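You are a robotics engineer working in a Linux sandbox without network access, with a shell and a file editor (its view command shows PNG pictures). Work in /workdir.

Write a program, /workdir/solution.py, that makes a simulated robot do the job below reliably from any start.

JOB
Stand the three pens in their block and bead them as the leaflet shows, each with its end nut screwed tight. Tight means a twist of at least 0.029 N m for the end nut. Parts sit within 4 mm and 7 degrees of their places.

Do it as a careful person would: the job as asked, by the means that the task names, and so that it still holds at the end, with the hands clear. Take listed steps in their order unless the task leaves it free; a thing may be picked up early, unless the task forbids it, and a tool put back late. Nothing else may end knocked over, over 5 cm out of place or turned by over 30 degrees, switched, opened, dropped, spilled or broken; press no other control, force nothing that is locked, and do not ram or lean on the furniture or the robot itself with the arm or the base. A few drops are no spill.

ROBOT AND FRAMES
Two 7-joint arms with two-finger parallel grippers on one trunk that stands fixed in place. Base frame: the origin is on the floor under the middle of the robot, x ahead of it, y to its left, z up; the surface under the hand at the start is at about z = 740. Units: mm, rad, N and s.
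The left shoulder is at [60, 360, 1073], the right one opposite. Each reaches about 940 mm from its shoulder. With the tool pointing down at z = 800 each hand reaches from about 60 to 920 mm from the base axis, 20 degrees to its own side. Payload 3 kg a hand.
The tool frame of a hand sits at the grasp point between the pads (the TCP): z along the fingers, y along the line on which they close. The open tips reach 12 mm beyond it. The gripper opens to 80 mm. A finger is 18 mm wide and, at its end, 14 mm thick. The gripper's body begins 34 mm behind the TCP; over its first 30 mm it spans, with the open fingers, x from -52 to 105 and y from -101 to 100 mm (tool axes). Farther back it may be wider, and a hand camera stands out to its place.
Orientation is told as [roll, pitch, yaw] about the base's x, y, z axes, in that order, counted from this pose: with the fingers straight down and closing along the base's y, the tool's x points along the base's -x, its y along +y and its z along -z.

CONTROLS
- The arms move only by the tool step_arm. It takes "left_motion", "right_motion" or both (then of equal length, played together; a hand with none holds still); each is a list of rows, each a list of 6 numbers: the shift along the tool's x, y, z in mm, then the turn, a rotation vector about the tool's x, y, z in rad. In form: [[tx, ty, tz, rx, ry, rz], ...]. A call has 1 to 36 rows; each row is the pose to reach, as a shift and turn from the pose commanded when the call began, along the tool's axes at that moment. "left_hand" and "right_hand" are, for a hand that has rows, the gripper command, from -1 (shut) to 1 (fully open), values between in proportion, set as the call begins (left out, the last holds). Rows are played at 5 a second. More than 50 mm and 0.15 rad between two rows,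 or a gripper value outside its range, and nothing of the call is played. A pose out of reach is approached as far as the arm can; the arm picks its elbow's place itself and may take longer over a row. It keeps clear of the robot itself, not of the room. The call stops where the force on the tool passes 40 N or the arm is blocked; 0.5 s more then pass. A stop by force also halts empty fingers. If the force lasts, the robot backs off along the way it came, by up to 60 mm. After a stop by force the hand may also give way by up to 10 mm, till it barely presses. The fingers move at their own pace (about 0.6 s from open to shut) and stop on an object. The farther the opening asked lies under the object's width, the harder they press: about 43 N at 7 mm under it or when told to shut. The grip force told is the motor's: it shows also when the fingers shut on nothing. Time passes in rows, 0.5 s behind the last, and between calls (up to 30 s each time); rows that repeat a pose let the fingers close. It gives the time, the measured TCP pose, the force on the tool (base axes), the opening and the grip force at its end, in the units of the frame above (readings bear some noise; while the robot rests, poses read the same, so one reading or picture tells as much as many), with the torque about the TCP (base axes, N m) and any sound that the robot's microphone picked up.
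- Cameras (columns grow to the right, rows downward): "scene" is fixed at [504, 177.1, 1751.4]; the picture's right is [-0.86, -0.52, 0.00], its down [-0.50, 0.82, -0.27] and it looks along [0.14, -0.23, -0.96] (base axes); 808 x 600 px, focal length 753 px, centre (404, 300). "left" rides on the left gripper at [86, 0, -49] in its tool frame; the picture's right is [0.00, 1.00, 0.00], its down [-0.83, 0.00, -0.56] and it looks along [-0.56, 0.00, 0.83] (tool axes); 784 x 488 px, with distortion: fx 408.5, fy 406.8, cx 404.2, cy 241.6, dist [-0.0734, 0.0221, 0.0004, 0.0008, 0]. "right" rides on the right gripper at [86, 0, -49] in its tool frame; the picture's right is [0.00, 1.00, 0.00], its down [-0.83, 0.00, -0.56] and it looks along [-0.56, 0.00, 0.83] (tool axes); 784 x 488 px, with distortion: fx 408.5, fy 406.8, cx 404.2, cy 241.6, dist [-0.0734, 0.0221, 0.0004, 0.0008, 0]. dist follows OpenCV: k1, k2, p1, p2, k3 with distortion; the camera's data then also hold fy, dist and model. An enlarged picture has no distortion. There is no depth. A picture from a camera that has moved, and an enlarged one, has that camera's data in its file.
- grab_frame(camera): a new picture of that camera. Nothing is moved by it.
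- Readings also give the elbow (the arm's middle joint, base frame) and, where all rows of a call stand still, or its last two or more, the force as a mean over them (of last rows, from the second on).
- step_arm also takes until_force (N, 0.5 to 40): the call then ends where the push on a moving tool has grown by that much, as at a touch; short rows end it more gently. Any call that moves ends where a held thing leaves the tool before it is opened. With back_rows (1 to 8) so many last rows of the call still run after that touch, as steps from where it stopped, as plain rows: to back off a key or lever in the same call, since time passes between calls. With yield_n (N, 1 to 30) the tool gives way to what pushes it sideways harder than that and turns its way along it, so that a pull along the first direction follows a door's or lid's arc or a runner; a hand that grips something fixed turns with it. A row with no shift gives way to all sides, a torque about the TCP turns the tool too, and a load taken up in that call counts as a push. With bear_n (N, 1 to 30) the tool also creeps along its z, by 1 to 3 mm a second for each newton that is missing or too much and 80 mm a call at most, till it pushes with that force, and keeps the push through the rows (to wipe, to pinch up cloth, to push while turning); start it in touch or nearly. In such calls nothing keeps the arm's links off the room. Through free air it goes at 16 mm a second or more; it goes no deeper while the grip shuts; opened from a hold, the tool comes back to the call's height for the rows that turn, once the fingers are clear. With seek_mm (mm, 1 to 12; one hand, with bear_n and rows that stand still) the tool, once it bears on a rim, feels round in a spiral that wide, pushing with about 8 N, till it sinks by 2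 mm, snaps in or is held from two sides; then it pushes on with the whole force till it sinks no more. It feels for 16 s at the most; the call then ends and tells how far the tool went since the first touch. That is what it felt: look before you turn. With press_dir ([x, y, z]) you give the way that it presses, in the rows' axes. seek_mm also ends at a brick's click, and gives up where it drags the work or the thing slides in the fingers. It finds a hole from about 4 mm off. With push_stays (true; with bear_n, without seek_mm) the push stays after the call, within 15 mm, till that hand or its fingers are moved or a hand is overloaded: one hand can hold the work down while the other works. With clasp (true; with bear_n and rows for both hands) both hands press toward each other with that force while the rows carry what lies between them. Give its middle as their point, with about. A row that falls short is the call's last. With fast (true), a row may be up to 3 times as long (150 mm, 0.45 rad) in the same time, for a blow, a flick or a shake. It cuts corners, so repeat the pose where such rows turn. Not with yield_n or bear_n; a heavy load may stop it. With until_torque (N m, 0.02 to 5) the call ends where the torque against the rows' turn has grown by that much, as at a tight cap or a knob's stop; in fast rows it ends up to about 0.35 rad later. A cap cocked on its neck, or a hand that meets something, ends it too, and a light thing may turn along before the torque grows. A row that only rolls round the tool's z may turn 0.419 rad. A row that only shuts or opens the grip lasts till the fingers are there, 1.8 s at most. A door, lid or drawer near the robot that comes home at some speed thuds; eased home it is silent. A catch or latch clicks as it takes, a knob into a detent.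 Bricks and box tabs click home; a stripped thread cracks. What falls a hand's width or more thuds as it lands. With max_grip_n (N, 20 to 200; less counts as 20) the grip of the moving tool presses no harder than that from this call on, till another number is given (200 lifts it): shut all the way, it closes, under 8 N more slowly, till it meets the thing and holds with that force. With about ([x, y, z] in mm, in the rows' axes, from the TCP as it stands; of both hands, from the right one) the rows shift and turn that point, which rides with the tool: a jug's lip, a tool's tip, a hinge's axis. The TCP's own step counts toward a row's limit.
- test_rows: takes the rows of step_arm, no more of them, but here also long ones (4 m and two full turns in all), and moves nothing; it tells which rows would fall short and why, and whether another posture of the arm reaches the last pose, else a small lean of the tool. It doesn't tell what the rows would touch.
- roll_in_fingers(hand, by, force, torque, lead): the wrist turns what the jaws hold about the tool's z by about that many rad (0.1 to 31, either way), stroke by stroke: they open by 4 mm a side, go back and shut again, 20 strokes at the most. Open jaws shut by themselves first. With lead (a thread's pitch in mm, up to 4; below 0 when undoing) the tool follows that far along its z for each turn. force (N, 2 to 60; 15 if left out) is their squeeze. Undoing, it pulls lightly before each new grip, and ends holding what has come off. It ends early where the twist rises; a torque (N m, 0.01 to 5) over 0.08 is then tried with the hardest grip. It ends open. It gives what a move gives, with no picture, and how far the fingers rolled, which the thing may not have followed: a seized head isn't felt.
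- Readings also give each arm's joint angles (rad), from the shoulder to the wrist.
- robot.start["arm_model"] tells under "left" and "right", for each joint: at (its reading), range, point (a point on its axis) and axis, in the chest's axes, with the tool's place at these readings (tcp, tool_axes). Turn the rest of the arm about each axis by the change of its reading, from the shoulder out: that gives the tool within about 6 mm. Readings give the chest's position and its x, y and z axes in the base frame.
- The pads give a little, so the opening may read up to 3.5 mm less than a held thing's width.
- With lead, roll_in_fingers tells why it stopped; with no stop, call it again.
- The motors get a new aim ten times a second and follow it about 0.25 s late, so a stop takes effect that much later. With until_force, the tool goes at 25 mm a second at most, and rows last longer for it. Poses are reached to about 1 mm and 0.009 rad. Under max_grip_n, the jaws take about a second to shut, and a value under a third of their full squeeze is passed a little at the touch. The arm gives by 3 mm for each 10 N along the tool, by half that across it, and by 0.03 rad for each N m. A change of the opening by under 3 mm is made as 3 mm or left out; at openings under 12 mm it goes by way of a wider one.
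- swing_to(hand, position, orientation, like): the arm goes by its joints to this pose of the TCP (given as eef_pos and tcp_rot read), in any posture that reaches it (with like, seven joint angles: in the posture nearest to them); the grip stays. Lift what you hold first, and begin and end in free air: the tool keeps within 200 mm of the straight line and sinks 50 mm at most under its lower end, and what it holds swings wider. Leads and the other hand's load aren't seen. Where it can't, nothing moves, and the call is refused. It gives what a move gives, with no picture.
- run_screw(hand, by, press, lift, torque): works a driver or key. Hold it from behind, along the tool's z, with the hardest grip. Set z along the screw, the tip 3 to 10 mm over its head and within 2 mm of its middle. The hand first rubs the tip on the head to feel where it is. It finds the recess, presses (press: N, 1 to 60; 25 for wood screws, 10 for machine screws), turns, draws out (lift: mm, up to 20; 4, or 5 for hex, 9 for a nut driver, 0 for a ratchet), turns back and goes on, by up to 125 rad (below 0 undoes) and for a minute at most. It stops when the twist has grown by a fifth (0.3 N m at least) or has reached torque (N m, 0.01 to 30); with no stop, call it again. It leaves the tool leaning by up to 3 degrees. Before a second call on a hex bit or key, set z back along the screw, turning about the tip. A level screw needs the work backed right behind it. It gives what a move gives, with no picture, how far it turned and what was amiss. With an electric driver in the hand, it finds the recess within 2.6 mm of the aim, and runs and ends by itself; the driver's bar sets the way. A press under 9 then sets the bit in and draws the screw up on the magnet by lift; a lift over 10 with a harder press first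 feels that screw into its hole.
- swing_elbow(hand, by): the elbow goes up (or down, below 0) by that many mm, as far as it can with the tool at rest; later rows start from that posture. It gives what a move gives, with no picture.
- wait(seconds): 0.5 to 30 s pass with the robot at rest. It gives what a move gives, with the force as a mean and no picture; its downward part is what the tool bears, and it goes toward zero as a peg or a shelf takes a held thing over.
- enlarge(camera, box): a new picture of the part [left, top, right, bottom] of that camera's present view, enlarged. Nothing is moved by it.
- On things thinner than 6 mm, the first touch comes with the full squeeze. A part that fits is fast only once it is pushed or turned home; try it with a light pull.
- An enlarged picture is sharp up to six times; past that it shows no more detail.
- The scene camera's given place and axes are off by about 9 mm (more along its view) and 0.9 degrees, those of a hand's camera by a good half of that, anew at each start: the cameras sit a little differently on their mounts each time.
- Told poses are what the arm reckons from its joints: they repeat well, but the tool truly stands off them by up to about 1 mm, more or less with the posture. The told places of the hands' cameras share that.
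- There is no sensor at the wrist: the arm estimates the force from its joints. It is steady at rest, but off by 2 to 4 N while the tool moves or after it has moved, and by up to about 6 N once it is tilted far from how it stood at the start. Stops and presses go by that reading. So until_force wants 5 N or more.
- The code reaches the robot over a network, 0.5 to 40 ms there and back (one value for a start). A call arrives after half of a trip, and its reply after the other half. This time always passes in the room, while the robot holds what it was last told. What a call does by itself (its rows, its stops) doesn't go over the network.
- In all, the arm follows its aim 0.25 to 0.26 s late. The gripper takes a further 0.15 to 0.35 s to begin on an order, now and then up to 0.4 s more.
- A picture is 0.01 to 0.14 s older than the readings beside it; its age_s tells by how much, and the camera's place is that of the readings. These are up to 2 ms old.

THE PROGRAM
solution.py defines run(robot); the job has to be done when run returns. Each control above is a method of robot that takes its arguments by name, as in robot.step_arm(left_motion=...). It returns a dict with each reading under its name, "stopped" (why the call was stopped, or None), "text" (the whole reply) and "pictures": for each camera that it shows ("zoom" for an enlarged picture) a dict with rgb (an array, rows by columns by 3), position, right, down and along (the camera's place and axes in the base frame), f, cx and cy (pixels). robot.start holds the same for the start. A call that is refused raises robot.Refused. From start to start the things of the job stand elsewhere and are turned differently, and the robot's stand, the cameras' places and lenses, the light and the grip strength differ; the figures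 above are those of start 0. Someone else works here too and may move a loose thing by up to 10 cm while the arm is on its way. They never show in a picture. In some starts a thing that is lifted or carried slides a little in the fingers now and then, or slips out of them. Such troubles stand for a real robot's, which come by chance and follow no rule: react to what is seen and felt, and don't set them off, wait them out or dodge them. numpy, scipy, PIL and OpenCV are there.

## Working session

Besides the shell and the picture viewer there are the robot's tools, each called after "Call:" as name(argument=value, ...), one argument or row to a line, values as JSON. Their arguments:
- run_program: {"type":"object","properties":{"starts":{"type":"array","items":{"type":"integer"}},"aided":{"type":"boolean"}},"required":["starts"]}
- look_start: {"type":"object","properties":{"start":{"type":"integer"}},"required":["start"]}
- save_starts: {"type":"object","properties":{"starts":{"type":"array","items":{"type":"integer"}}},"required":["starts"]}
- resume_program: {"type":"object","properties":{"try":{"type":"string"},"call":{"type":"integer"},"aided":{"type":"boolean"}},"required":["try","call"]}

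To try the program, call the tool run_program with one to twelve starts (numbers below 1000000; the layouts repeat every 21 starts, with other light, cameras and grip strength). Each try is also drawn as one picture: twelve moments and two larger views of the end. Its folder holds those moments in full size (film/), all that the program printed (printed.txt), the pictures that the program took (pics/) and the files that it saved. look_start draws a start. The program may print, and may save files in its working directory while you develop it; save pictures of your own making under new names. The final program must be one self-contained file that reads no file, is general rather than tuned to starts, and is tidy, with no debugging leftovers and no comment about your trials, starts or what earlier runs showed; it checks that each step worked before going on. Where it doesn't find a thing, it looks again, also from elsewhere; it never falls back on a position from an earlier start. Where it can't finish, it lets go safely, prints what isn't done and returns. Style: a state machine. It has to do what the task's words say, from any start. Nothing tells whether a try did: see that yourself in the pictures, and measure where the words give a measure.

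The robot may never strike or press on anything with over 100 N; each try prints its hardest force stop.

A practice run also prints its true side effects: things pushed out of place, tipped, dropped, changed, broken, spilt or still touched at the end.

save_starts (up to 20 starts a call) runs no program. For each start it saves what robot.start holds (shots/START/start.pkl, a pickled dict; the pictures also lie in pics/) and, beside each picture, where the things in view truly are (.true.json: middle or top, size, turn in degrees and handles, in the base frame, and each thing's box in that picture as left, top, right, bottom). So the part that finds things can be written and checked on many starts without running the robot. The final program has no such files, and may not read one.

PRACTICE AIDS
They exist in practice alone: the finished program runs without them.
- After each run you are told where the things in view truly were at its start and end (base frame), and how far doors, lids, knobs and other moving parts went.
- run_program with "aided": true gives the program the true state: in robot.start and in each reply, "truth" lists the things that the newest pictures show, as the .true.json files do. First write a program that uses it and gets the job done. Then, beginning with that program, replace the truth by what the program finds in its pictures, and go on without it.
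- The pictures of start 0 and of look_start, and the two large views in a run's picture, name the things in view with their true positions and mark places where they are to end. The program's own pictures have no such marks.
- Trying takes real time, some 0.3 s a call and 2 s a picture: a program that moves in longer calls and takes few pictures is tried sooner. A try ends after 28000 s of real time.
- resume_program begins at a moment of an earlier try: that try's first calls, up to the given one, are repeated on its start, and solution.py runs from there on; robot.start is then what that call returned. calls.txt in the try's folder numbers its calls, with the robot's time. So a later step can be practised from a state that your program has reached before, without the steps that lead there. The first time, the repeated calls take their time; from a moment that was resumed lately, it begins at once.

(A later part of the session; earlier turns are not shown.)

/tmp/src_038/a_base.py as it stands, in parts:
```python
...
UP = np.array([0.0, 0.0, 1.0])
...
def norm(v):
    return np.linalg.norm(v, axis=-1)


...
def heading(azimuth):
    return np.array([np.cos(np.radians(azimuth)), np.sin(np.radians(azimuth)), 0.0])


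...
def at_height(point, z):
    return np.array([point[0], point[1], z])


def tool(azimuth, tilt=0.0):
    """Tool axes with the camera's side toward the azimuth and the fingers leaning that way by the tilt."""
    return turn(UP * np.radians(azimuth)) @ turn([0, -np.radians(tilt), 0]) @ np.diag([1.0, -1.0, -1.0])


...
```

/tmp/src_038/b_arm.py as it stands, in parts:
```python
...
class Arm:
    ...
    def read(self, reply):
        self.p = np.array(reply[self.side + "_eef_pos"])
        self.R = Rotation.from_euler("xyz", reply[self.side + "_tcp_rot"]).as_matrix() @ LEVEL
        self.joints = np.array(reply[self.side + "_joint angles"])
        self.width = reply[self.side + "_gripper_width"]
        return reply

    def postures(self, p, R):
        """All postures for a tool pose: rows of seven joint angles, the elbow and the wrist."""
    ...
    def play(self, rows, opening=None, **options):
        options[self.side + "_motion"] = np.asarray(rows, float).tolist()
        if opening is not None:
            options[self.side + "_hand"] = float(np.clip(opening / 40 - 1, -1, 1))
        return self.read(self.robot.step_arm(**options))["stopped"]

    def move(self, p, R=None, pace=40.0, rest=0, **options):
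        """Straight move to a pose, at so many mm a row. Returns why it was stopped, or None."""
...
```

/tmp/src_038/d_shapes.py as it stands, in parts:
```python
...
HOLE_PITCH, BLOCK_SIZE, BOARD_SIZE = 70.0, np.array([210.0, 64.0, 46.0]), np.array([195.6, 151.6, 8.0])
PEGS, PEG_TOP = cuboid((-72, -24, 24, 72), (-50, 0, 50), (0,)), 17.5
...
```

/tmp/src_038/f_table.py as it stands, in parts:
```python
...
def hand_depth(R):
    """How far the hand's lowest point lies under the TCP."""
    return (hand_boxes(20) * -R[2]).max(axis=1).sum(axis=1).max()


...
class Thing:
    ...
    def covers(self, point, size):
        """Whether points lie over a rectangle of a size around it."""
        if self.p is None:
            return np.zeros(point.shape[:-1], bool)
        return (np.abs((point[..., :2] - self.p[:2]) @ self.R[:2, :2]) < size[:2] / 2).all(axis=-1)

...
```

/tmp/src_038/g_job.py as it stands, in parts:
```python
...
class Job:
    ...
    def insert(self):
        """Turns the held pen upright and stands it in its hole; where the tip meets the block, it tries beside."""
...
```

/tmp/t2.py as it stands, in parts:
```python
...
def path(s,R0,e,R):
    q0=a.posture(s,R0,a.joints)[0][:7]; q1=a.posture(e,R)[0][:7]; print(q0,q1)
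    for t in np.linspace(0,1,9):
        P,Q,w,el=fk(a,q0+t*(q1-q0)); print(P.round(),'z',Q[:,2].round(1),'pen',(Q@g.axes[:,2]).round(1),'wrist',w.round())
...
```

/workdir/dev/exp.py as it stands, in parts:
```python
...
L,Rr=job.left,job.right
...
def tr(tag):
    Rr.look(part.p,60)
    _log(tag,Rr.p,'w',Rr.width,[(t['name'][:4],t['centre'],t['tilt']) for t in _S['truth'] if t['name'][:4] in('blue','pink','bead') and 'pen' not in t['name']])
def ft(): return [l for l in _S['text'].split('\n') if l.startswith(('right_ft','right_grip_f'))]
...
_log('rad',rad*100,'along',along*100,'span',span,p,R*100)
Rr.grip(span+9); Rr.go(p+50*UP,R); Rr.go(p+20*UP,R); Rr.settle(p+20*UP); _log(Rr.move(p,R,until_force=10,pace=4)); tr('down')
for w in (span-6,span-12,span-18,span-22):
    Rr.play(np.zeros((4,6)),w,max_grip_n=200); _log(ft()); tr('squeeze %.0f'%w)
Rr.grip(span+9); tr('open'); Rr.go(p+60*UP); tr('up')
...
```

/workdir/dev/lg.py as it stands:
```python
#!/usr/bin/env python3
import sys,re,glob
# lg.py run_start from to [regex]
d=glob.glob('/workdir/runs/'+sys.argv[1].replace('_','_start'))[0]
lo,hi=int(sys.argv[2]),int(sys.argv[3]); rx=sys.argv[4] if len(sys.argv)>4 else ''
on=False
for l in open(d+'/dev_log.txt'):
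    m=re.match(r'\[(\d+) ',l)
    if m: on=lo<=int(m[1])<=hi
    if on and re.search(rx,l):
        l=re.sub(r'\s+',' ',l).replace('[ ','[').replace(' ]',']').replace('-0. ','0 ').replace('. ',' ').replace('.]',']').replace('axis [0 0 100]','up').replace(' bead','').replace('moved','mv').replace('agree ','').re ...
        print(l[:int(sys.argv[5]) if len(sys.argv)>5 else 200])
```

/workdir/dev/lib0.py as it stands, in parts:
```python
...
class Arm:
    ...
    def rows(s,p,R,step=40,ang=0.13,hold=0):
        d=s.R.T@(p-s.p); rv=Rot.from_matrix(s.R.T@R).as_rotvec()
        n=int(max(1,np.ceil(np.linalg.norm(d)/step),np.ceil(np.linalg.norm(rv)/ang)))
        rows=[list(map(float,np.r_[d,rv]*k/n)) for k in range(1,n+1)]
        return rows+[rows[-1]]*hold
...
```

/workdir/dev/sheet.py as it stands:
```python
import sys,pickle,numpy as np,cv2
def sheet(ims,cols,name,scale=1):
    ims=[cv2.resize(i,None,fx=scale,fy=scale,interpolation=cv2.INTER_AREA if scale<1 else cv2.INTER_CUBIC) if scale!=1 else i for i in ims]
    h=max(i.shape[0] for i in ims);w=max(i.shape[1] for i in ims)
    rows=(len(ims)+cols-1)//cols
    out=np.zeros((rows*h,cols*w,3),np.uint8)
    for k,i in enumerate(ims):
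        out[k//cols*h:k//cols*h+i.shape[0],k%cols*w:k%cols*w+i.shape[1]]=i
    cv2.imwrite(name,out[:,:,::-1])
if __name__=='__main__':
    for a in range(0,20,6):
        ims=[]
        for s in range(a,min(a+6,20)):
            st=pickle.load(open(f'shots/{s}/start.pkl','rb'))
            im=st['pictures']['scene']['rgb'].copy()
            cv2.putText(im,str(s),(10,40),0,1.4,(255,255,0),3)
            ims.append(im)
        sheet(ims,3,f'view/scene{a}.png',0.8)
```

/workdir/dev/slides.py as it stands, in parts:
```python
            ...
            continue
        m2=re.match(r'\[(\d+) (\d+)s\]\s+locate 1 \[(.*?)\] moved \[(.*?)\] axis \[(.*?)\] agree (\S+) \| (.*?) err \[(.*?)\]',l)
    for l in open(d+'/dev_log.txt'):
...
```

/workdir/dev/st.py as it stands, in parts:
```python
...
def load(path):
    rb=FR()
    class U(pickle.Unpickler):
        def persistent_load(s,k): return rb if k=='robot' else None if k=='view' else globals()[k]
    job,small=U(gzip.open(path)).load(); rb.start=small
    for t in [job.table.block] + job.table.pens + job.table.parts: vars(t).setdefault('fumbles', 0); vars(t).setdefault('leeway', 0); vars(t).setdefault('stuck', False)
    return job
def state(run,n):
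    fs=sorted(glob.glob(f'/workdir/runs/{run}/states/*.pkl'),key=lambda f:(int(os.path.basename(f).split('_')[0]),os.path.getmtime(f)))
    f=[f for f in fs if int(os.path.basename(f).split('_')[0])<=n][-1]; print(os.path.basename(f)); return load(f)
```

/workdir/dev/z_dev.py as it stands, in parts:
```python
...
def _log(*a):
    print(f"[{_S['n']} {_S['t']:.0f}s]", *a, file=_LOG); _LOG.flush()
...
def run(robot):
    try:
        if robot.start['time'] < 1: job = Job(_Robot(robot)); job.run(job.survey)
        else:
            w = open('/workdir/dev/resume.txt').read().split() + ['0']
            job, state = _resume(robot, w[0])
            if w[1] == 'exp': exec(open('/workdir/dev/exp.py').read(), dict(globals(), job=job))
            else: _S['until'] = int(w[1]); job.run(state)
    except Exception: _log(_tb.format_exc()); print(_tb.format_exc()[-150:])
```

```bash
cd /workdir && cat dev/dead.py; cat dev/mc.py; cat dev/st.py; cat dev/rv.py
```

```text
import os; os.environ['OMP_NUM_THREADS']=os.environ['OPENBLAS_NUM_THREADS']='1'
import sys; sys.path.insert(0,'/workdir/dev')
from st import *
J=load('/workdir/runs/034_start78/states/817_choose.pkl'); T=J.table
x0,y0,az=map(float,sys.argv[1:4]); T.block.p=np.array([x0,y0,740]); T.block.R=turn(UP*np.radians(az-90)); T.site=(T.block.p,T.block.R)
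nut=T.loose(T.parts)[0]; T.board.p=T.board.p+[0,-150,0]; T.loose(T.parts)[1].p=None
print(J.left.limits)
for x in range(880,545,-15):
    row=''
    for y in range(int(y0)+240,int(y0)-250,-15):
        nut.p=np.array([x,y,746.5])
        if T.block.covers(nut.p,BLOCK_SIZE+13): row+='B'; continue
        g=next(T.grasps(nut),None)
        row+='.' if g else '#'
    print(x,row)
# offline planner test from saved first-choose states, with noise and disturbances
import os; os.environ['OMP_NUM_THREADS']=os.environ['OPENBLAS_NUM_THREADS']='1'
import sys,time; sys.path.insert(0,'/workdir/dev')
from st import *
cv2.setNumThreads(1)
first={}
for d in sorted(glob.glob('/workdir/runs/0*_start*')):
    fs=sorted(glob.glob(d+'/states/*_choose.pkl'),key=lambda f:int(os.path.basename(f).split('_')[0]))
    if fs and int(os.path.basename(fs[0]).split('_')[0])<260 and int(os.path.basename(d)[:3])>=25: first[int(d.split('start')[1])%21]=fs[0]
def disturb(T,th,rng):
    for _ in range(200):
        p=th.p+rng.uniform(30,100)*heading(rng.uniform(0,360)); p[2]+=0
        if T.inside[cell_of(p)]<15 or p[0]>920: continue
        if gap_on_table(np.r_[p,11][None],T.obstacles(th))>2:
            p[2]=TABLE+(HALF_HEIGHT[th.kind] if th.upright else WIDTH[th.kind]/2); th.p=p; th.R=turn(UP*rng.uniform(-1,1))@th.R; return
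def sim(l,seed):
    rng=np.random.default_rng(seed*100+l); J=load(first[l]); T=J.table; out=[]; t0=time.time(); worst=0
    for t in T.parts+T.pens+[T.block]: t.p=t.p+np.r_[rng.normal(0,0.4,2),0]*(seed>0)
    hit=rng.integers(0,14) if seed else -1
    try:
        for n in range(45):
            t1=time.time(); st=J.choose(); worst=max(worst,time.time()-t1)
            if st.__name__!='fetch': break
            g=J.grasp; th=g.thing; az,tilt=attitude(g.R); pur=J.purpose.__name__
            if pur=='insert':
                g.arm.p=g.p; tp=T.turning_poses(g); out.append('T%s/%.0f'%(tp[0][0][:2].astype(int),min(T.inside[cell_of(tp[0][0])],gap_on_table(np.r_[tp[0][0],0][None],T.obstacles(th)))) if tp else 'NOTURN')
            if n>=hit>=0 and isinstance(th,Part): hit=-1; disturb(T,th,rng); out.append('DIST %s>%s'%(str(th)[:8],th.p[:2].round())); continue
            th.moves+=1
            if isinstance(th,Part) and seed: g.axes=turn([0,rng.normal(0,0.04),0])@g.axes
            if pur=='thread' and T.threading_azimuth(g) is None: pur='set_down'
            if pur=='set_down':
                pose=T.setting_down(g)
                if pose is None: out.append('NOROOM '+str(th)); continue
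                p,R=pose; th.p,th.R=p+R@g.offset,R@g.axes; res=np.degrees(np.arccos(min(abs(th.axis[2]),1)))
                if th.kind=='block': th.p[2]=740; out.append('BLOCK>%s/%.0f'%(th.p[:2].round(),T.approach()))
                else:
                    out.append('mv:%s.%s.%.0f'%(str(th)[:8].replace(' ','_'),g.arm.side[0],res))
                    tw=th.settled(th.p,th.R,res<26); th.p,th.R=tw.p,tw.R
                    if th.kind!='nut' and th.axis[2]<0: th.R=pointing(-th.axis)
            else:
                th.placed=True
                if th.kind=='pen': th.p,th.R=T.seat(th),np.eye(3)
        else: out.append('ENDLESS')
    except Setback as e: out.append('SETBACK '+str(e))
    bad=any(k in ' '.join(out) for k in('SETBACK','ENDLESS','NOROOM'))
    lee=max(t.leeway for t in T.parts+T.pens)
    print('BAD' if bad else 'ok ',l,seed,' '.join(out),'lee',lee,'%.0fs worst %.0fs'%(time.time()-t0,worst),flush=True)
if __name__=='__main__':
    seeds=[int(s) for s in sys.argv[1].split(',')]
    for seed in seeds:
        for l in (map(int,sys.argv[2:]) if sys.argv[2:] else sorted(first)): sim(l,seed)
# load a saved state offline
import sys,gzip,pickle,glob; sys.path.insert(0,'/workdir/dev')
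from rv import *
class FR:
    class Refused(Exception): pass
def load(path):
    rb=FR()
    class U(pickle.Unpickler):
        def persistent_load(s,k): return rb if k=='robot' else None if k=='view' else globals()[k]
    job,small=U(gzip.open(path)).load(); rb.start=small
    for t in [job.table.block] + job.table.pens + job.table.parts: vars(t).setdefault('fumbles', 0); vars(t).setdefault('leeway', 0); vars(t).setdefault('stuck', False)
    return job
def state(run,n):
    fs=sorted(glob.glob(f'/workdir/runs/{run}/states/*.pkl'),key=lambda f:(int(os.path.basename(f).split('_')[0]),os.path.getmtime(f)))
    f=[f for f in fs if int(os.path.basename(f).split('_')[0])<=n][-1]; print(os.path.basename(f)); return load(f)
# views of a run
import sys,pickle,glob,os,numpy as np,cv2
sys.path.insert(0,'/workdir/dev')
from sheet import sheet
for f in sorted(glob.glob('/workdir/src/[a-y]_*.py')): exec(compile(open(f).read(),f,'exec'))
np.set_printoptions(precision=2, suppress=True, linewidth=170)
class FA: pass
class Run:
    def __init__(s,name):
        s.d=glob.glob('/workdir/runs/'+name+'*')[0] if not os.path.isdir('/workdir/runs/'+name) else '/workdir/runs/'+name
        s.P=pickle.load(open(s.d+'/pics.pkl','rb'))
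        s.files=sorted(glob.glob(s.d+'/pics/*_zoom.png'),key=lambda f:int(os.path.basename(f).split('_')[0]))
    def view(s,i):
        d=s.P[i]; v=View.__new__(View); a=FA(); a.mount=d['mount'].copy(); a.gains=d['gains']; a.side=d['side']
        v.arm=a; v.rgb=cv2.imread(s.files[i])[:,:,::-1].copy(); v.told_f=d['f']; v.centre=d['centre']; v.size=np.array(v.rgb.shape[1::-1])
        v.told=d['told']; v.p=d['p']; v.R=d['R']; v.opening=d['opening']; v.images={}; v.fields={}; v.n=d['n']; v.i=i
        return v
    def at(s,n,k=1):
        """the last k views up to call n"""
        idx=[i for i,d in enumerate(s.P) if d['n']<=n][-k:]
        return [s.view(i) for i in idx]
def draw(v,shape,p,R,im=None,col=(0,255,0)):
    im=v.rgb.copy() if im is None else im
    X,n=shape.outline(v,p,R)
    for u in v.project(X): cv2.circle(im,(int(round(u[0]*8)),int(round(u[1]*8))),8,col,-1,cv2.LINE_AA,3)
    return im
def show(ims,cols=2,sc=0.5,name='a'): sheet(ims,cols,f'/workdir/view/{name}.png',sc)
if __name__=='__main__':
    r=Run(sys.argv[1]); ims=[]
    for a in sys.argv[4:]:
        n,k=(a.split(':')+['1'])[:2]
        for v in r.at(int(n),int(k)):
            im=v.rgb.copy(); cv2.putText(im,str(v.n),(5,25),0,0.9,(255,255,0),2); ims.append(im)
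    show(ims,int(sys.argv[2]),float(sys.argv[3]))
```

```bash
cd /workdir && ls -d runs/03[0-7]*_start1; for r in 032 033 035 036; do echo == $r; python3 dev/lg.py ${r}_1 0 2000 '' 200 2>/dev/null | tail -22; done
```

```text
runs/030_start1
runs/031_start1
runs/032_start1
runs/033_start1
runs/036_start1
runs/037_start1
== 032
[203 289s] at [659.2 -163.5 762.1] [-9.1 7.4 30] [599.2 -266.4 761.6] [3.9 0.3 0.6] 
[203 289s] time: 289.4 | left_eef_pos: [659.2, -163.5, 762.1] | left_tcp_rot: [0.003, -0.428, -1.836] | left_ft_force: [-9.1, 7.4, 30.0] | left_mean force: [-7.16, 6.44, 24.15] | left_still pressing w
[204 291s] at [659.2 -163.5 762.1] [-9.4 7.6 30.1] [598.9 -266.7 761.7] [6.4 0.6 -2.5] 
[205 291s] truth [('blue barr', [600.0, -266.0, 759.0], 0), ('pink diam', [606.0, -220.0, 758.0], 0)] 
[206 293s] at [659.2 -163.5 762.3] [-10 7.9 30.7] [598.4 -267 763.3] [6.6 -1.3 -7.7] 
[207 293s] truth [('blue barr', [599.0, -266.0, 760.0], 3), ('pink diam', [606.0, -220.0, 758.0], 0)] 
[208 294s] STOP step_arm stopped in row 6 (left hand): the force on the tool passed its limit at 40 N (the readings are from after the stop); the commanded pose is now the mea [598.2 -267.3 765.5] 
[208 294s] at [659.4 -163.5 762.8] [0.7 2 0.8] [598.2 -267.3 765.5] [0 0.5 -2.2] 
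[209 294s] truth [('blue barr', [599.0, -267.0, 762.0], 3), ('pink diam', [606.0, -220.0, 760.0], 1)] 
[210 296s] at [659.6 -162.7 763.9] [-0.3 2.3 2.7] [599 -266.2 768.8] [-0.4 -0.8 -2.5] 
[211 296s] truth [('blue barr', [600.0, -265.0, 765.0], 3), ('pink diam', [607.0, -219.0, 762.0], 2)] 
[212 298s] at [659.5 -162.8 764.7] [-0.7 3.2 5.3] [599.2 -265.7 771.8] [1.2 0.9 -3.7] 
[213 298s] truth [('blue barr', [600.0, -265.0, 768.0], 3), ('pink diam', [607.0, -219.0, 764.0], 3)] 
[214 299s] at [659.9 -163 765.5] [-0.1 2.2 6.2] [598.8 -265.7 774.2] [2.3 1.5 -4.7] 
[215 299s] truth [('blue barr', [600.0, -265.0, 770.0], 3), ('pink diam', [607.0, -219.0, 766.0], 4)] 
[216 301s] at [659.9 -163.1 765.8] [-0.3 2.2 6.4] [598.9 -265.7 775.4] [1.3 1.8 -4.7] 
[217 301s] truth [('blue barr', [600.0, -265.0, 771.0], 4), ('pink diam', [607.0, -219.0, 766.0], 4)] 
[218 302s] at [659.7 -163.4 766.7] [-0.6 1.5 6.2] [598.6 -265.4 778.1] [1.8 1.3 -5.1] 
[219 302s] truth [('blue barr', [600.0, -265.0, 774.0], 4), ('pink diam', [607.0, -218.0, 768.0], 5)] 
[220 304s] at [659.8 -164.2 767.9] [-1.4 -0.7 6.7] [599 -266.1 781.8] [3.4 2.5 -5.7] 
[221 304s] truth [('blue barr', [600.0, -265.0, 778.0], 5), ('pink diam', [607.0, -219.0, 771.0], 6)] 
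== 033
[210 301s] STOP step_arm stopped in row 16 (right hand): until_force [598.6 -265.2 760.1] 
[210 301s] ['right_ft_force: [0.1, 1.0, 0.0]', 'right_torque: [0.04, 0.01, -0.19]'] 
[211 303s] grip 16.2 
[212 303s] gripped [598.8 -265.2 760.1] w 16.2 [('blue', [599.0, -266.0, 758.0], 1), ('pink', [603.0, -219.0, 758.0], 0), ('bead', [657.0, -205.0, 748.0], 0)] 
[213 304s] None ['right_ft_force: [-3.0, 1.2, 12.1]', 'right_torque: [0.02, 0.64, -0.09]'] 
[214 304s] roll 1 [598.4 -265.2 760.5] w 16.3 [('blue', [599.0, -266.0, 759.0], 1), ('pink', [603.0, -219.0, 758.0], 1), ('bead', [657.0, -205.0, 749.0], 1)] 
[215 305s] None ['right_ft_force: [-1.3, 0.6, 11.2]', 'right_torque: [-0.11, 0.71, -0.08]'] 
[216 305s] roll 2 [597.5 -265.1 761.9] w 16.3 [('blue', [598.0, -266.0, 760.0], 4), ('pink', [602.0, -219.0, 759.0], 3), ('bead', [657.0, -205.0, 752.0], 3)] 
[217 306s] None ['right_ft_force: [-4.1, 0.9, 13.2]', 'right_torque: [-0.12, 1.06, -0.13]'] 
[218 306s] roll 3 [596.8 -265 763.1] w 16.3 [('blue', [597.0, -266.0, 761.0], 7), ('pink', [602.0, -219.0, 760.0], 5), ('bead', [656.0, -205.0, 754.0], 5)] 
[219 307s] None ['right_ft_force: [-3.9, 1.3, 13.8]', 'right_torque: [-0.32, 1.16, -0.17]'] 
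[220 307s] roll 4 [595.9 -265.3 764.3] w 16.3 [('blue', [597.0, -266.0, 763.0], 10), ('pink', [601.0, -219.0, 761.0], 7), ('bead', [656.0, -206.0, 757.0], 7)] 
[221 308s] None ['right_ft_force: [-3.7, 2.7, 12.8]', 'right_torque: [-0.44, 1.02, -0.29]'] 
[222 308s] roll 5 [594.9 -265.1 765.6] w 16.3 [('blue', [596.0, -266.0, 764.0], 13), ('pink', [601.0, -219.0, 761.0], 9), ('bead', [656.0, -206.0, 759.0], 9)] 
[223 310s] STOP step_arm stopped in row 3 (right hand): the force on the tool passed its limit at 40 N (the readings are from after the stop); the commanded pose is now the me [596.5 -266.1 766.2] 
[223 310s] stopped in row 3 (right hand): the force on the tool passed its limit at 40 N (the readings are from after the stop); the commanded pose is now the measured one ['right_ft_force: [1.1, 0.6,
[224 310s] roll 6 [596.5 -266.1 766.2] w 19.3 [('blue', [599.0, -266.0, 760.0], 6), ('pink', [604.0, -220.0, 758.0], 0), ('bead', [658.0, -206.0, 748.0], 0)] 
[225 311s] None ['right_ft_force: [-4.5, -1.5, 13.2]', 'right_torque: [0.01, 0.57, -0.07]'] 
[226 311s] roll 7 [597.4 -265.3 766.4] w 16.8 [('blue', [600.0, -266.0, 760.0], 12), ('pink', [605.0, -219.0, 758.0], 0), ('bead', [659.0, -205.0, 748.0], 0)] 
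[227 313s] off right [597.4 -265.3 774.4] by [0.5 -0.3 -6.1] way [0 0 8] {'pace': 2, 'rest': 1} q4 2.37 ['right_ft_force: [0.0, 1.3, -2.3]'] 
[227 313s] ['right_ft_force: [0.0, 1.3, -2.3]', 'right_torque: [-0.2, 0.27, -0.04]'] 
[228 313s] up [597.9 -265.6 768.3] w 16.5 [('blue', [601.0, -267.0, 762.0], 15), ('pink', [601.0, -219.0, 759.0], 0), ('bead', [653.0, -199.0, 749.0], 0)] 
== 035
== 036
[211 302s] grip 16.3 
[212 302s] gripped [599.8 -265.4 760.1] w 16.3 [('blue', [600.0, -265.0, 758.0], 1), ('pink', [604.0, -218.0, 758.0], 0), ('bead', [658.0, -204.0, 748.0], 0)] 
[213 303s] None ['right_ft_force: [-4.0, -1.0, 16.3]', 'right_torque: [0.25, -0.71, -0.19]'] 
[214 303s] roll 1 [601.7 -265.1 760.1] w 16.3 [('blue', [602.0, -265.0, 758.0], 1), ('pink', [606.0, -218.0, 758.0], 0), ('bead', [659.0, -203.0, 748.0], 0)] 
[215 305s] None ['right_ft_force: [-5.8, -0.2, 17.8]', 'right_torque: [0.27, -1.08, -0.19]'] 
[216 305s] roll 2 [602.3 -265.1 761.1] w 16.3 [('blue', [603.0, -265.0, 758.0], 4), ('pink', [606.0, -218.0, 758.0], 0), ('bead', [659.0, -203.0, 748.0], 0)] 
[217 306s] None ['right_ft_force: [-6.2, 0.1, 18.1]', 'right_torque: [0.16, -0.98, -0.14]'] 
[218 306s] roll 3 [603.1 -265.2 762.1] w 16.3 [('blue', [603.0, -265.0, 758.0], 6), ('pink', [606.0, -218.0, 758.0], 0), ('bead', [659.0, -203.0, 748.0], 0)] 
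[219 307s] None ['right_ft_force: [-6.5, 0.2, 17.7]', 'right_torque: [0.15, -1.01, -0.14]'] 
[220 307s] roll 4 [604 -265.1 762.8] w 16.3 [('blue', [603.0, -265.0, 759.0], 8), ('pink', [606.0, -218.0, 758.0], 0), ('bead', [659.0, -203.0, 748.0], 0)] 
[221 308s] None ['right_ft_force: [-6.9, 0.9, 18.3]', 'right_torque: [0.1, -0.95, -0.1]'] 
[222 308s] roll 5 [604.8 -265 764.3] w 16.3 [('blue', [604.0, -265.0, 759.0], 9), ('pink', [606.0, -218.0, 758.0], 0), ('bead', [660.0, -203.0, 748.0], 0)] 
[223 309s] None ['right_ft_force: [-7.0, 1.8, 19.2]', 'right_torque: [-0.02, -1.0, -0.1]'] 
[224 309s] roll 6 [605.7 -264.9 765] w 16.5 [('blue', [604.0, -265.0, 759.0], 11), ('pink', [606.0, -218.0, 758.0], 0), ('bead', [660.0, -203.0, 748.0], 0)] 
[225 310s] None ['right_ft_force: [-8.3, 1.5, 19.2]', 'right_torque: [-0.01, -1.01, -0.01]'] 
[226 310s] roll 7 [606.3 -264.8 765.8] w 16.5 [('blue', [605.0, -265.0, 759.0], 13), ('pink', [606.0, -218.0, 758.0], 0), ('bead', [660.0, -203.0, 748.0], 0)] 
[227 312s] off right [606.3 -264.8 773.8] by [0.3 0 -6.3] way [0 0 8] {'pace': 2, 'rest': 1} q4 1.90 ['right_ft_force: [1.7, 2.6, 2.5]'] 
[227 312s] ['right_ft_force: [1.7, 2.6, 2.5]', 'right_torque: [0.08, -0.45, 0.04]'] 
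[228 312s] up [606.6 -264.8 767.5] w 16.5 [('blue', [605.0, -265.0, 761.0], 15), ('pink', [606.0, -218.0, 759.0], 1), ('bead', [659.0, -203.0, 749.0], 1)] 
[229 314s] off right [606.6 -264.8 779.5] by [-1.8 0.1 -2.9] way [0 0 12] {'pace': 2, 'rest': 1} q4 1.89 ['right_ft_force: [0.8, 1.0, -2.9]'] 
[229 314s] ['right_ft_force: [0.8, 1.0, -2.9]', 'right_torque: [0.02, 0.17, -0.1]'] 
[230 314s] up [604.8 -264.7 776.6] w 16.3 [('blue', [603.0, -265.0, 770.0], 17), ('pink', [600.0, -218.0, 767.0], 3), ('bead', [652.0, -200.0, 754.0], 3)] 
```

```bash
cd /workdir && python3 dev/rv.py 037_start1 3 0.62 217 219 221 223 227 229
```

```text
(no output)
```

View /workdir/view/a.png

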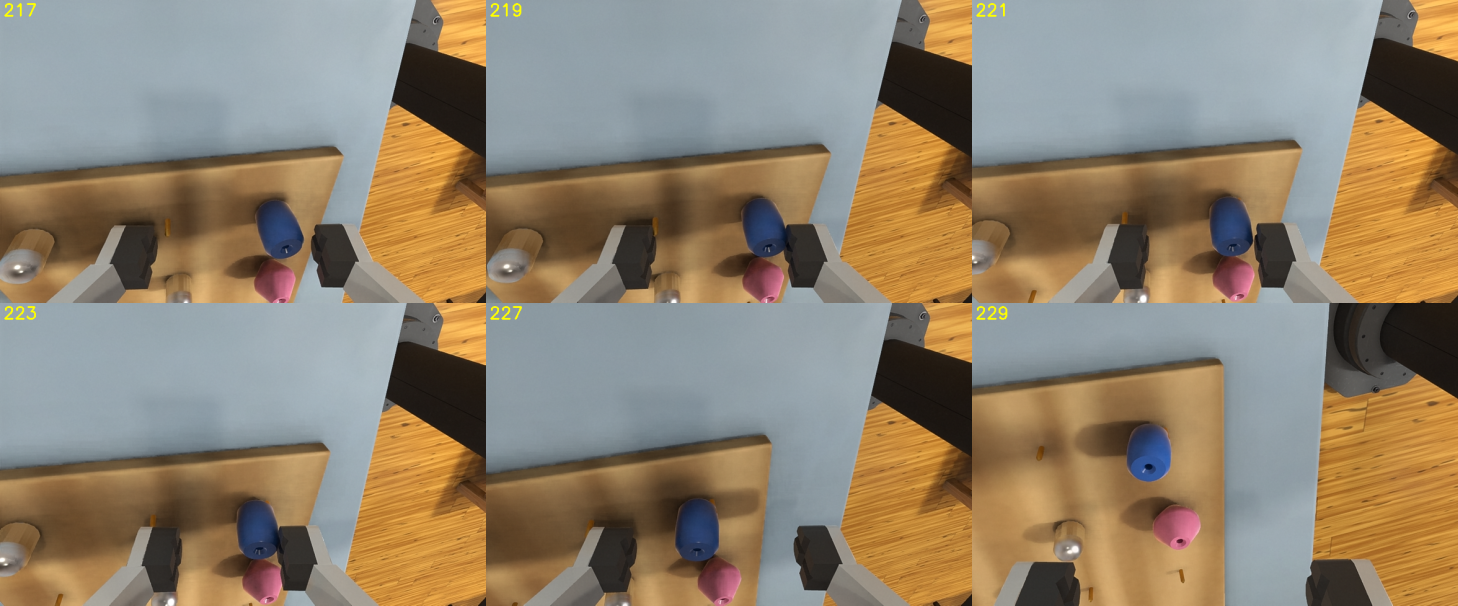

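```bash
cd /workdir && python3 - <<'E'
s=open('dev/exp.py').read()
s=s.replace("_log(Rr.move(p,R,until_force=10,pace=4)); tr('down')","_log(Rr.move(p-8*UP,R,until_force=8,pace=1.5)); _log(ft()); tr('down')")
s=s.replace("""for w in (span-6,span-12,span-18,span-22):
    Rr.play(np.zeros((4,6)),w,max_grip_n=200)""","""for w in (span-6,span-11,span-16,span-21,span-26):
    Rr.play(np.tile([0,0,0.5,0,0,0],(4,1)),w,max_grip_n=200)""")
open('dev/exp.py','w').write(s)
E
cat dev/resume.txt
```

```text
/workdir/runs/031_start1/states/202_lift.pkl exp
```

Call:
resume_program(
  try="runs/031_start1",
  call=202,
  aided=true,
)

```text
start 1: the program ran to its end; ended at 325 s after 29 calls; force stops 0; side effects: none; picture: runs/039_start1/film.png
truly, at the start (base frame, mm): pen block middle [734.0, 130.0, 763.0], turned -179.0 degrees; pink pen middle [665.0, 296.0, 759.0], turned -89.0 degrees; white round bead middle [620.0, -401.0, 750.0], turned 119.0 degrees; red diamond bead middle [711.0, -132.0, 758.0], turned -160.0 degrees; yellow round bead middle [785.0, -16.0, 750.0], turned 64.0 degrees; teal pen middle [666.0, 245.0, 759.0], turned -89.0 degrees; blue barrel bead middle [599.0, -266.0, 759.0], turned -86.0 degrees; white diamond bead middle [651.0, 46.0, 750.0], turned 147.0 degrees; green round bead middle [806.0, -68.0, 750.0], turned 139.0 degrees; black pen middle [663.0, 346.0, 759.0], turned -89.0 degrees; orange round bead middle [837.0, -380.0, 750.0], turned -174.0 degrees; purple barrel bead middle [828.0, -136.0, 750.0], turned 33.0 degrees; pink diamond bead middle [605.0, -220.0, 758.0], turned -103.0 degrees; end nut middle [654.0, -231.0, 756.0], turned -103.0 degrees; end nut middle [693.0, -197.0, 754.0], turned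 -130.0 degrees; end nut middle [692.0, -290.0, 756.0], turned -103.0 degrees
truly, at the end (base frame, mm): pen block middle [734.0, 130.0, 763.0], turned -179.0 degrees; pink pen middle [665.0, 296.0, 759.0], turned -89.0 degrees; red diamond bead middle [717.0, -130.0, 758.0], turned -163.0 degrees; yellow round bead middle [785.0, -16.0, 750.0], turned 64.0 degrees; teal pen middle [666.0, 245.0, 759.0], turned -89.0 degrees; blue barrel bead middle [640.0, -239.0, 757.0], turned 140.0 degrees; white diamond bead middle [651.0, 46.0, 750.0], turned 147.0 degrees; green round bead middle [806.0, -68.0, 750.0], turned 139.0 degrees; black pen middle [663.0, 346.0, 759.0], turned -89.0 degrees; orange round bead middle [837.0, -380.0, 750.0], turned -174.0 degrees; purple barrel bead middle [828.0, -136.0, 750.0], turned 33.0 degrees; pink diamond bead middle [612.0, -218.0, 758.0], turned -106.0 degrees; end nut middle [659.0, -232.0, 756.0], turned -108.0 degrees; end nut middle [700.0, -198.0, 755.0], turned -133.0 degrees; end nut middle [694.0, -292.0, 756.0], turned -109.0 degrees; bead board middle [666.0, -209.0, 748.0], turned -106.0 degrees
```

```bash
cd /workdir && python3 dev/lg.py 039_1 211 2000 '' 260
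```

```text
[216 306s] STOP step_arm stopped in row 18 (right hand): until_force [620.8 -269.8 767.9] 
[216 306s] stopped in row 18 (right hand): the force on the tool changed by as much as was asked; the commanded pose now lies on the row's line, as far along as the tool got 
[216 306s] ['right_ft_force: [0.9, 1.5, 0.3]', 'right_grip_force: 0.1'] 
[217 306s] down [620.8 -269.8 767.9] w 64.3 [('blue', [600.0, -266.0, 758.0], 1), ('pink', [603.0, -220.0, 758.0], 0), ('bead', [657.0, -205.0, 748.0], 0)] 
[218 311s] grip 53.1 
[218 311s] ['right_ft_force: [2.0, 1.7, 3.2]', 'right_grip_force: 17.0'] 
[219 311s] squeeze 49 [620.4 -270 768.3] w 53.1 [('blue', [601.0, -266.0, 758.0], 4), ('pink', [603.0, -220.0, 758.0], 0), ('bead', [656.0, -205.0, 748.0], 0)] 
[220 317s] grip 49.9 
[220 317s] ['right_ft_force: [1.9, 1.1, 5.7]', 'right_grip_force: 22.9'] 
[221 317s] squeeze 44 [620.3 -269.6 769.3] w 49.9 [('blue', [602.0, -266.0, 759.0], 9), ('pink', [603.0, -219.0, 758.0], 0), ('bead', [656.0, -206.0, 748.0], 0)] 
[222 319s] grip 39.8 
[222 319s] ['right_ft_force: [0.8, 1.4, 0.0]', 'right_grip_force: 0.0'] 
[223 319s] squeeze 39 [619.8 -269.9 766.1] w 39.8 [('blue', [632.0, -242.0, 757.0], 94), ('pink', [594.0, -217.0, 758.0], 0), ('bead', [650.0, -207.0, 748.0], 0)] 
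[224 321s] grip 33.8 
[224 321s] ['right_ft_force: [0.8, 1.3, -0.1]', 'right_grip_force: 0.0'] 
[225 321s] squeeze 34 [619.8 -269.9 766.1] w 33.8 [('blue', [632.0, -242.0, 757.0], 94), ('pink', [594.0, -217.0, 758.0], 0), ('bead', [650.0, -207.0, 748.0], 0)] 
[226 322s] grip 29.8 
[226 322s] ['right_ft_force: [0.7, 1.6, 0.3]', 'right_grip_force: 0.1'] 
[227 322s] squeeze 29 [619.6 -269.5 765] w 29.8 [('blue', [632.0, -242.0, 757.0], 94), ('pink', [594.0, -217.0, 758.0], 0), ('bead', [650.0, -207.0, 748.0], 0)] 
[229 324s] open [621.5 -269.6 767.5] w 63.8 [('blue', [641.0, -239.0, 757.0], 94), ('pink', [614.0, -219.0, 758.0], 0), ('bead', [668.0, -209.0, 748.0], 0)] 
[230 325s] off right [619.7 -269.8 829.3] by [-1.8 -0.4 -3.1] way [-1.8 -0.2 61.8] {} q4 2.02 ['right_ft_force: [1.1, 0.8, -0.1]'] 
[231 325s] up [617.9 -270.2 826.2] w 63.8 [('blue', [640.0, -239.0, 757.0], 94), ('pink', [612.0, -218.0, 758.0], 0), ('bead', [666.0, -209.0, 748.0], 0)] 
```

```bash
cd /workdir && cat > /tmp/off.py <<'E'
import sys; sys.path.insert(0,'/workdir/dev')
from st import *
for d in sorted(glob.glob('/workdir/runs/0*_start*')):
    fs=sorted(glob.glob(d+'/states/*_choose.pkl'),key=lambda f:int(os.path.basename(f).split('_')[0]))
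    if fs and int(os.path.basename(fs[0]).split('_')[0])<260 and int(os.path.basename(d)[:3])>=25:
        T=load(fs[0]).table; pegs=T.board.p+PEGS@T.board.R.T; out=[]
        for p in T.parts:
            if p.p is not None and T.board.covers(p.p,BOARD_SIZE):
                o=(p.p-pegs)[:,:2]; o=o[norm(o).argmin()]
                out.append('%s%s:%.1f'%(p.kind[0],'' if p.upright else '_',norm(o))+(str(o.round(1)) if 2.3<norm(o)<9 else ''))
        print(os.path.basename(d)[:3],int(d.split('start')[1])%21,' '.join(out))
E
python3 /tmp/off.py | sort -k2,2n
```

```text
029 0 n:0.6 n:0.2 n_:14.5
029 1 b:3.8[ 3.8 -0.2] d:21.7 d:0.7 n_:21.4 n:0.7 n:0.4
031 1 b:3.8[ 3.8 -0.2] d:21.7 d:0.7 n_:21.4 n:0.7 n:0.4
025 2 d:0.4 n:0.4 n:0.3 n_:16.8
027 2 d:0.9 n:0.5 n:0.6 n_:16.3
034 2 d:1.2 n:0.4 n:1.1 n_:16.2
038 2 d:0.9 n:0.5 n:0.3 n_:16.4
025 3 d:0.8 n:0.4 n:0.7
027 3 d:0.6 n:1.4 n:0.4
029 3 d:1.1 n:0.7 n:0.8
029 4 b:11.8 d:0.7 n_:18.2 n:0.7 n_:15.0
034 4 b:12.1 d:0.7 n_:18.6 n:0.7 n_:14.7
034 5 n_:25.3 n:0.6 n:0.8
034 6 r:0.2 b:21.4 n:0.4 n:0.2 n:0.3
029 7 d:26.2 n_:20.5 n:1.3 n:1.1
034 7 d:25.1 n_:19.5 n:0.2 n:0.3
029 8 d:15.2 d:10.2 n:0.7 n:0.6 n_:15.7
034 9 d:15.3 n_:10.4 n:0.3 n_:14.9
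027 10 b:32.2 d:30.9 n:0.9 n:0.6
025 11 b:28.9 d:0.5 n:0.4 n:0.6 n:0.1
027 11 b:28.9 d:0.9 n:0.6 n:0.6 n:0.9
034 12 r:21.8 d:1.0 n:0.9 n:0.4 n_:22.3
027 13 d:18.3 n:0.6 n:0.6 n:0.9
034 13 d:18.9 n:0.4 n:0.5 n:0.4
038 13 d:19.0 n:0.9 n:0.8 n:0.8
025 14 b:18.8 d:0.5 n:0.4 n:0.7 n:0.7
027 14 b:18.7 d:0.7 n:0.5 n:0.6 n:0.5
034 14 b:18.0 d:0.5 n:0.6 n:0.4 n:0.2
029 15 r:13.8 n_:9.7 n:0.7 n:0.2
034 15 r:14.1 n_:9.9 n:0.4 n:0.4
025 16 r:17.7 n:0.7 n:0.7 n:0.5
027 16 r:17.2 n:1.3 n:0.9 n:0.8
029 16 r:17.1 n:0.9 n:0.7 n:1.0
034 17 r:14.1 d:19.8 n:1.1 n:1.4 n_:17.9
029 18 r:20.9 n:0.9 n:1.1 n_:16.5
025 19 r:23.1 n:0.2 n:0.2 n:0.6
027 20 d:31.9 r:25.1 n:0.6 n:0.7 n:0.8
034 20 d:31.7 r:25.4 n:0.4 n:0.3 n:0.9
```

```bash
cd /workdir && grep -l "comes up with" runs/*/printed.txt; cat > /tmp/far.py <<'E'
import sys; sys.path.insert(0,'/workdir/dev')
from st import *
J=state('038_start65',353); T=J.table; a=J.right
print(a.limits.T, a.shoulder)
# farthest reach of the TCP at table height by tilt
for tilt in (0,24,34,40,45):
    res=[]
    for dz in (0,):
        R=tool(20,tilt); z=740+1.5+hand_depth(R)
        for lim in (0.64,0.5,0.47):
            best=0
            for r in range(760,920,2):
                p=at_height(a.shoulder+r*heading(20),z); rows=a.postures(p,R)
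                room=np.minimum(rows[:,:7]-a.limits[:,0],a.limits[:,1]-rows[:,:7]).min(axis=1)
                ok=(room>0.08)&(rows[:,3]>lim)&(np.abs(rows[:,4])<1.9)&(rows[:,9]>a.shoulder[2]-(30 if lim>0.6 else 150))
                if ok.any(): best=r; row=rows[ok][0]
            res.append((lim,best,row[:10].round(1).tolist()))
    print(tilt,round(z),*res,sep='\n   ')
E
python3 /tmp/far.py
```

```text
runs/031_start1/printed.txt
353_fetch.pkl
[[-2.86 -1.73 -2.86  0.1  -2.86 -0.58 -3.65]
 [ 2.86  1.73  2.86  3.04  2.86  3.12  2.08]] [  60. -360. 1073.]
0
   754
   (0.64, 794, [0.6, 1.5, -0.7, 0.6, 0.8, 1.2, -3.3, 355.0, -222.7, 1045.6])
   (0.5, 798, [0.5, 1.5, -0.3, 0.5, 0.4, 1.2, -3.2, 362.2, -243.7, 1030.3])
   (0.47, 798, [0.5, 1.5, -0.3, 0.5, 0.4, 1.2, -3.2, 362.2, -243.7, 1030.3])
24
   756
   (0.64, 858, [0.5, 1.4, -0.2, 0.7, 0.3, 0.6, -3.3, 360.1, -234.5, 1044.3])
   (0.5, 864, [0.5, 1.6, -0.5, 0.5, 0.6, 0.7, -3.3, 356.8, -241.3, 1006.2])
   (0.47, 864, [0.5, 1.6, -0.5, 0.5, 0.6, 0.7, -3.3, 356.8, -241.3, 1006.2])
34
   756
   (0.64, 870, [0.4, 1.4, -0.1, 0.8, 0.2, 0.3, -3.3, 361.1, -236.9, 1043.5])
   (0.5, 880, [0.5, 1.6, -0.5, 0.5, 0.6, 0.5, -3.3, 353.4, -241.2, 992.5])
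   (0.47, 880, [0.5, 1.6, -0.5, 0.5, 0.6, 0.5, -3.3, 353.4, -241.2, 992.5])
40
   756
   (0.64, 872, [0.4, 1.4, -0.1, 0.9, 0.2, 0.2, -3.3, 362.0, -239.2, 1043.0])
   (0.5, 886, [0.4, 1.6, -0.3, 0.5, 0.4, 0.3, -3.3, 352.8, -243.6, 987.2])
   (0.47, 886, [0.5, 1.6, -0.4, 0.5, 0.6, 0.4, -3.3, 351.1, -244.1, 980.8])
45
   756
   (0.64, 870, [0.4, 1.4, -0.0, 0.9, 0.2, 0.0, -3.3, 362.9, -241.7, 1043.2])
   (0.5, 888, [0.4, 1.6, -0.2, 0.5, 0.4, 0.2, -3.3, 350.3, -243.2, 979.5])
   (0.47, 888, [0.5, 1.6, -0.3, 0.5, 0.6, 0.3, -3.4, 348.4, -243.6, 973.3])
```

```bash
cd /workdir && for d in runs/0*/; do f=$d/dev_log.txt; [ -f $f ] || continue; grep -B1 "SETBACK.*not where it was" $f | grep "locate 1" | sed "s|^|$(basename $d) |; s/  */ /g; s/moved.*agree//; s/locate 1//" | cut -c1-150; done
```

```text
025_start16 [1003 1381s]  [ 696.5 -265. 758.6]  0.09 | white round bead err [-27.5 -18. 0.6] tilt 0
025_start2 [241 331s]  [ 721.7 -364.8 747. ]  0.07 | end nut err [ 53.7 -12.8 0. ] tilt 90
027_start11 [610 777s]  [752.4 78.6 750.3]  0.03 | yellow round bead err [-66.6 -44.4 0.3] tilt 0
027_start14 [181 246s]  [ 793.3 -289.7 747.9]  0.04 | orange round bead err [-1.7 46.3 -2.1] tilt 0
027_start2 [238 319s]  [ 720.6 -362. 747. ]  0.11 | end nut err [59.6 15. 0. ] tilt 90
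028_start13 [595 833s]  [ 573.7 -110.6 750.2]  0.07 | purple barrel bead err [12.7 1.4 0.2] tilt 0
028_start13 [701 984s]  [ 590.5 -213.8 750. ]  -0.00 | yellow round bead err [ 3.5 -80.8 -0. ] tilt 0
029_start0 [191 272s]  [718.4 -40.7 749. ]  0.04 | purple barrel bead err [-51.6 19.3 -1. ] tilt 0
029_start1 [655 913s]  [ 594.1 -265.2 762.9]  0.44 | blue barrel bead err [-3.9 1.8 3.9] tilt 9
029_start3 [209 296s]  [ 703.8 -256.2 747.5]  0.05 | blue barrel bead err [-43.2 31.8 -2.5] tilt 0
029_start4 [610 830s]  [719.3 86.6 750.8]  0.09 | green round bead err [ 10.3 -50.4 0.8] tilt 0
029_start8 [223 301s]  [ 792.9 -164.1 753.4]  0.07 | end nut err [ 24.9 -44.1 -1.6] tilt 90
034_start67 [539 686s]  [653. 108.7 751.7]  0.03 | green round bead err [-56. -28.3 1.7] tilt 0
034_start69 [213 285s]  [653.5 -54.9 749.9]  0.01 | yellow round bead err [ 79.5 -26.9 -0.1] tilt 0
034_start70 [477 621s]  [ 599.2 -141.6 750.3]  0.10 | white round bead err [-16.8 -29.6 0.3] tilt 0
034_start72 [297 385s]  [750.4 68.1 763.3]  0.28 | pen block err [ 2.4 51.1 0.3] tilt 0
034_start78 [277 378s]  [812.9 55.4 750.5]  0.01 | white diamond bead err [ 9.9 51.4 0.5] tilt 0
034_start80 [199 266s]  [649.1 3.7 751.6]  0.01 | yellow round bead err [ 73.1 -17.3 1.6] tilt 0
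038_start65 [311 413s]  [844.6 1.1 750.6]  0.04 | yellow round bead err [-43.4 26.1 0.6] tilt 0
```

```bash
cd /workdir && python3 dev/dead.py 636 30 8 | tail -23 > /tmp/d1 & cd /workdir && python3 dev/dead.py 660 30 8 | tail -23 > /tmp/d2; wait; paste /tmp/d1 /tmp/d2
```

```text
880 ...........###############.......	880 ........##################.......
865 .........#...###########.........	865 .........###############.........
850 ................######...........	850 ...............########..........
835 .................###.............	835 ................#####............
820 .................................	820 ................####.............
805 .................................	805 ..................##.............
790 .................................	790 ..................###............
775 .................................	775 ..................###............
760 .................................	760 ..................##.............
745 .................................	745 .................................
730 .................................	730 .................................
715 .................................	715 .................#####...........
700 .................................	700 ..............###BBBBBBB.........
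685 ..................##.BBB.........	685 ..........BBBBBBBBBBBBBB.........
670 ............##BBBBBBBBBB.........	670 .........BBBBBBBBBBBBBBB.........
655 .........BBBBBBBBBBBBBBB.........	655 .........BBBBBBBBBBBBBBB.........
640 .........BBBBBBBBBBBBBBB.........	640 .........BBBBBBBBBBBBBBB.........
625 .........BBBBBBBBBBBBBBB.........	625 .........BBBBBBBBB##.............
610 .........BBBBBBBBBBBBBB..........	610 .........BB......................
595 .........BBBBBB####..............	595 .................................
580 .................................	580 .................................
565 .................................	565 .................................
550 .................................	550 .................................
```

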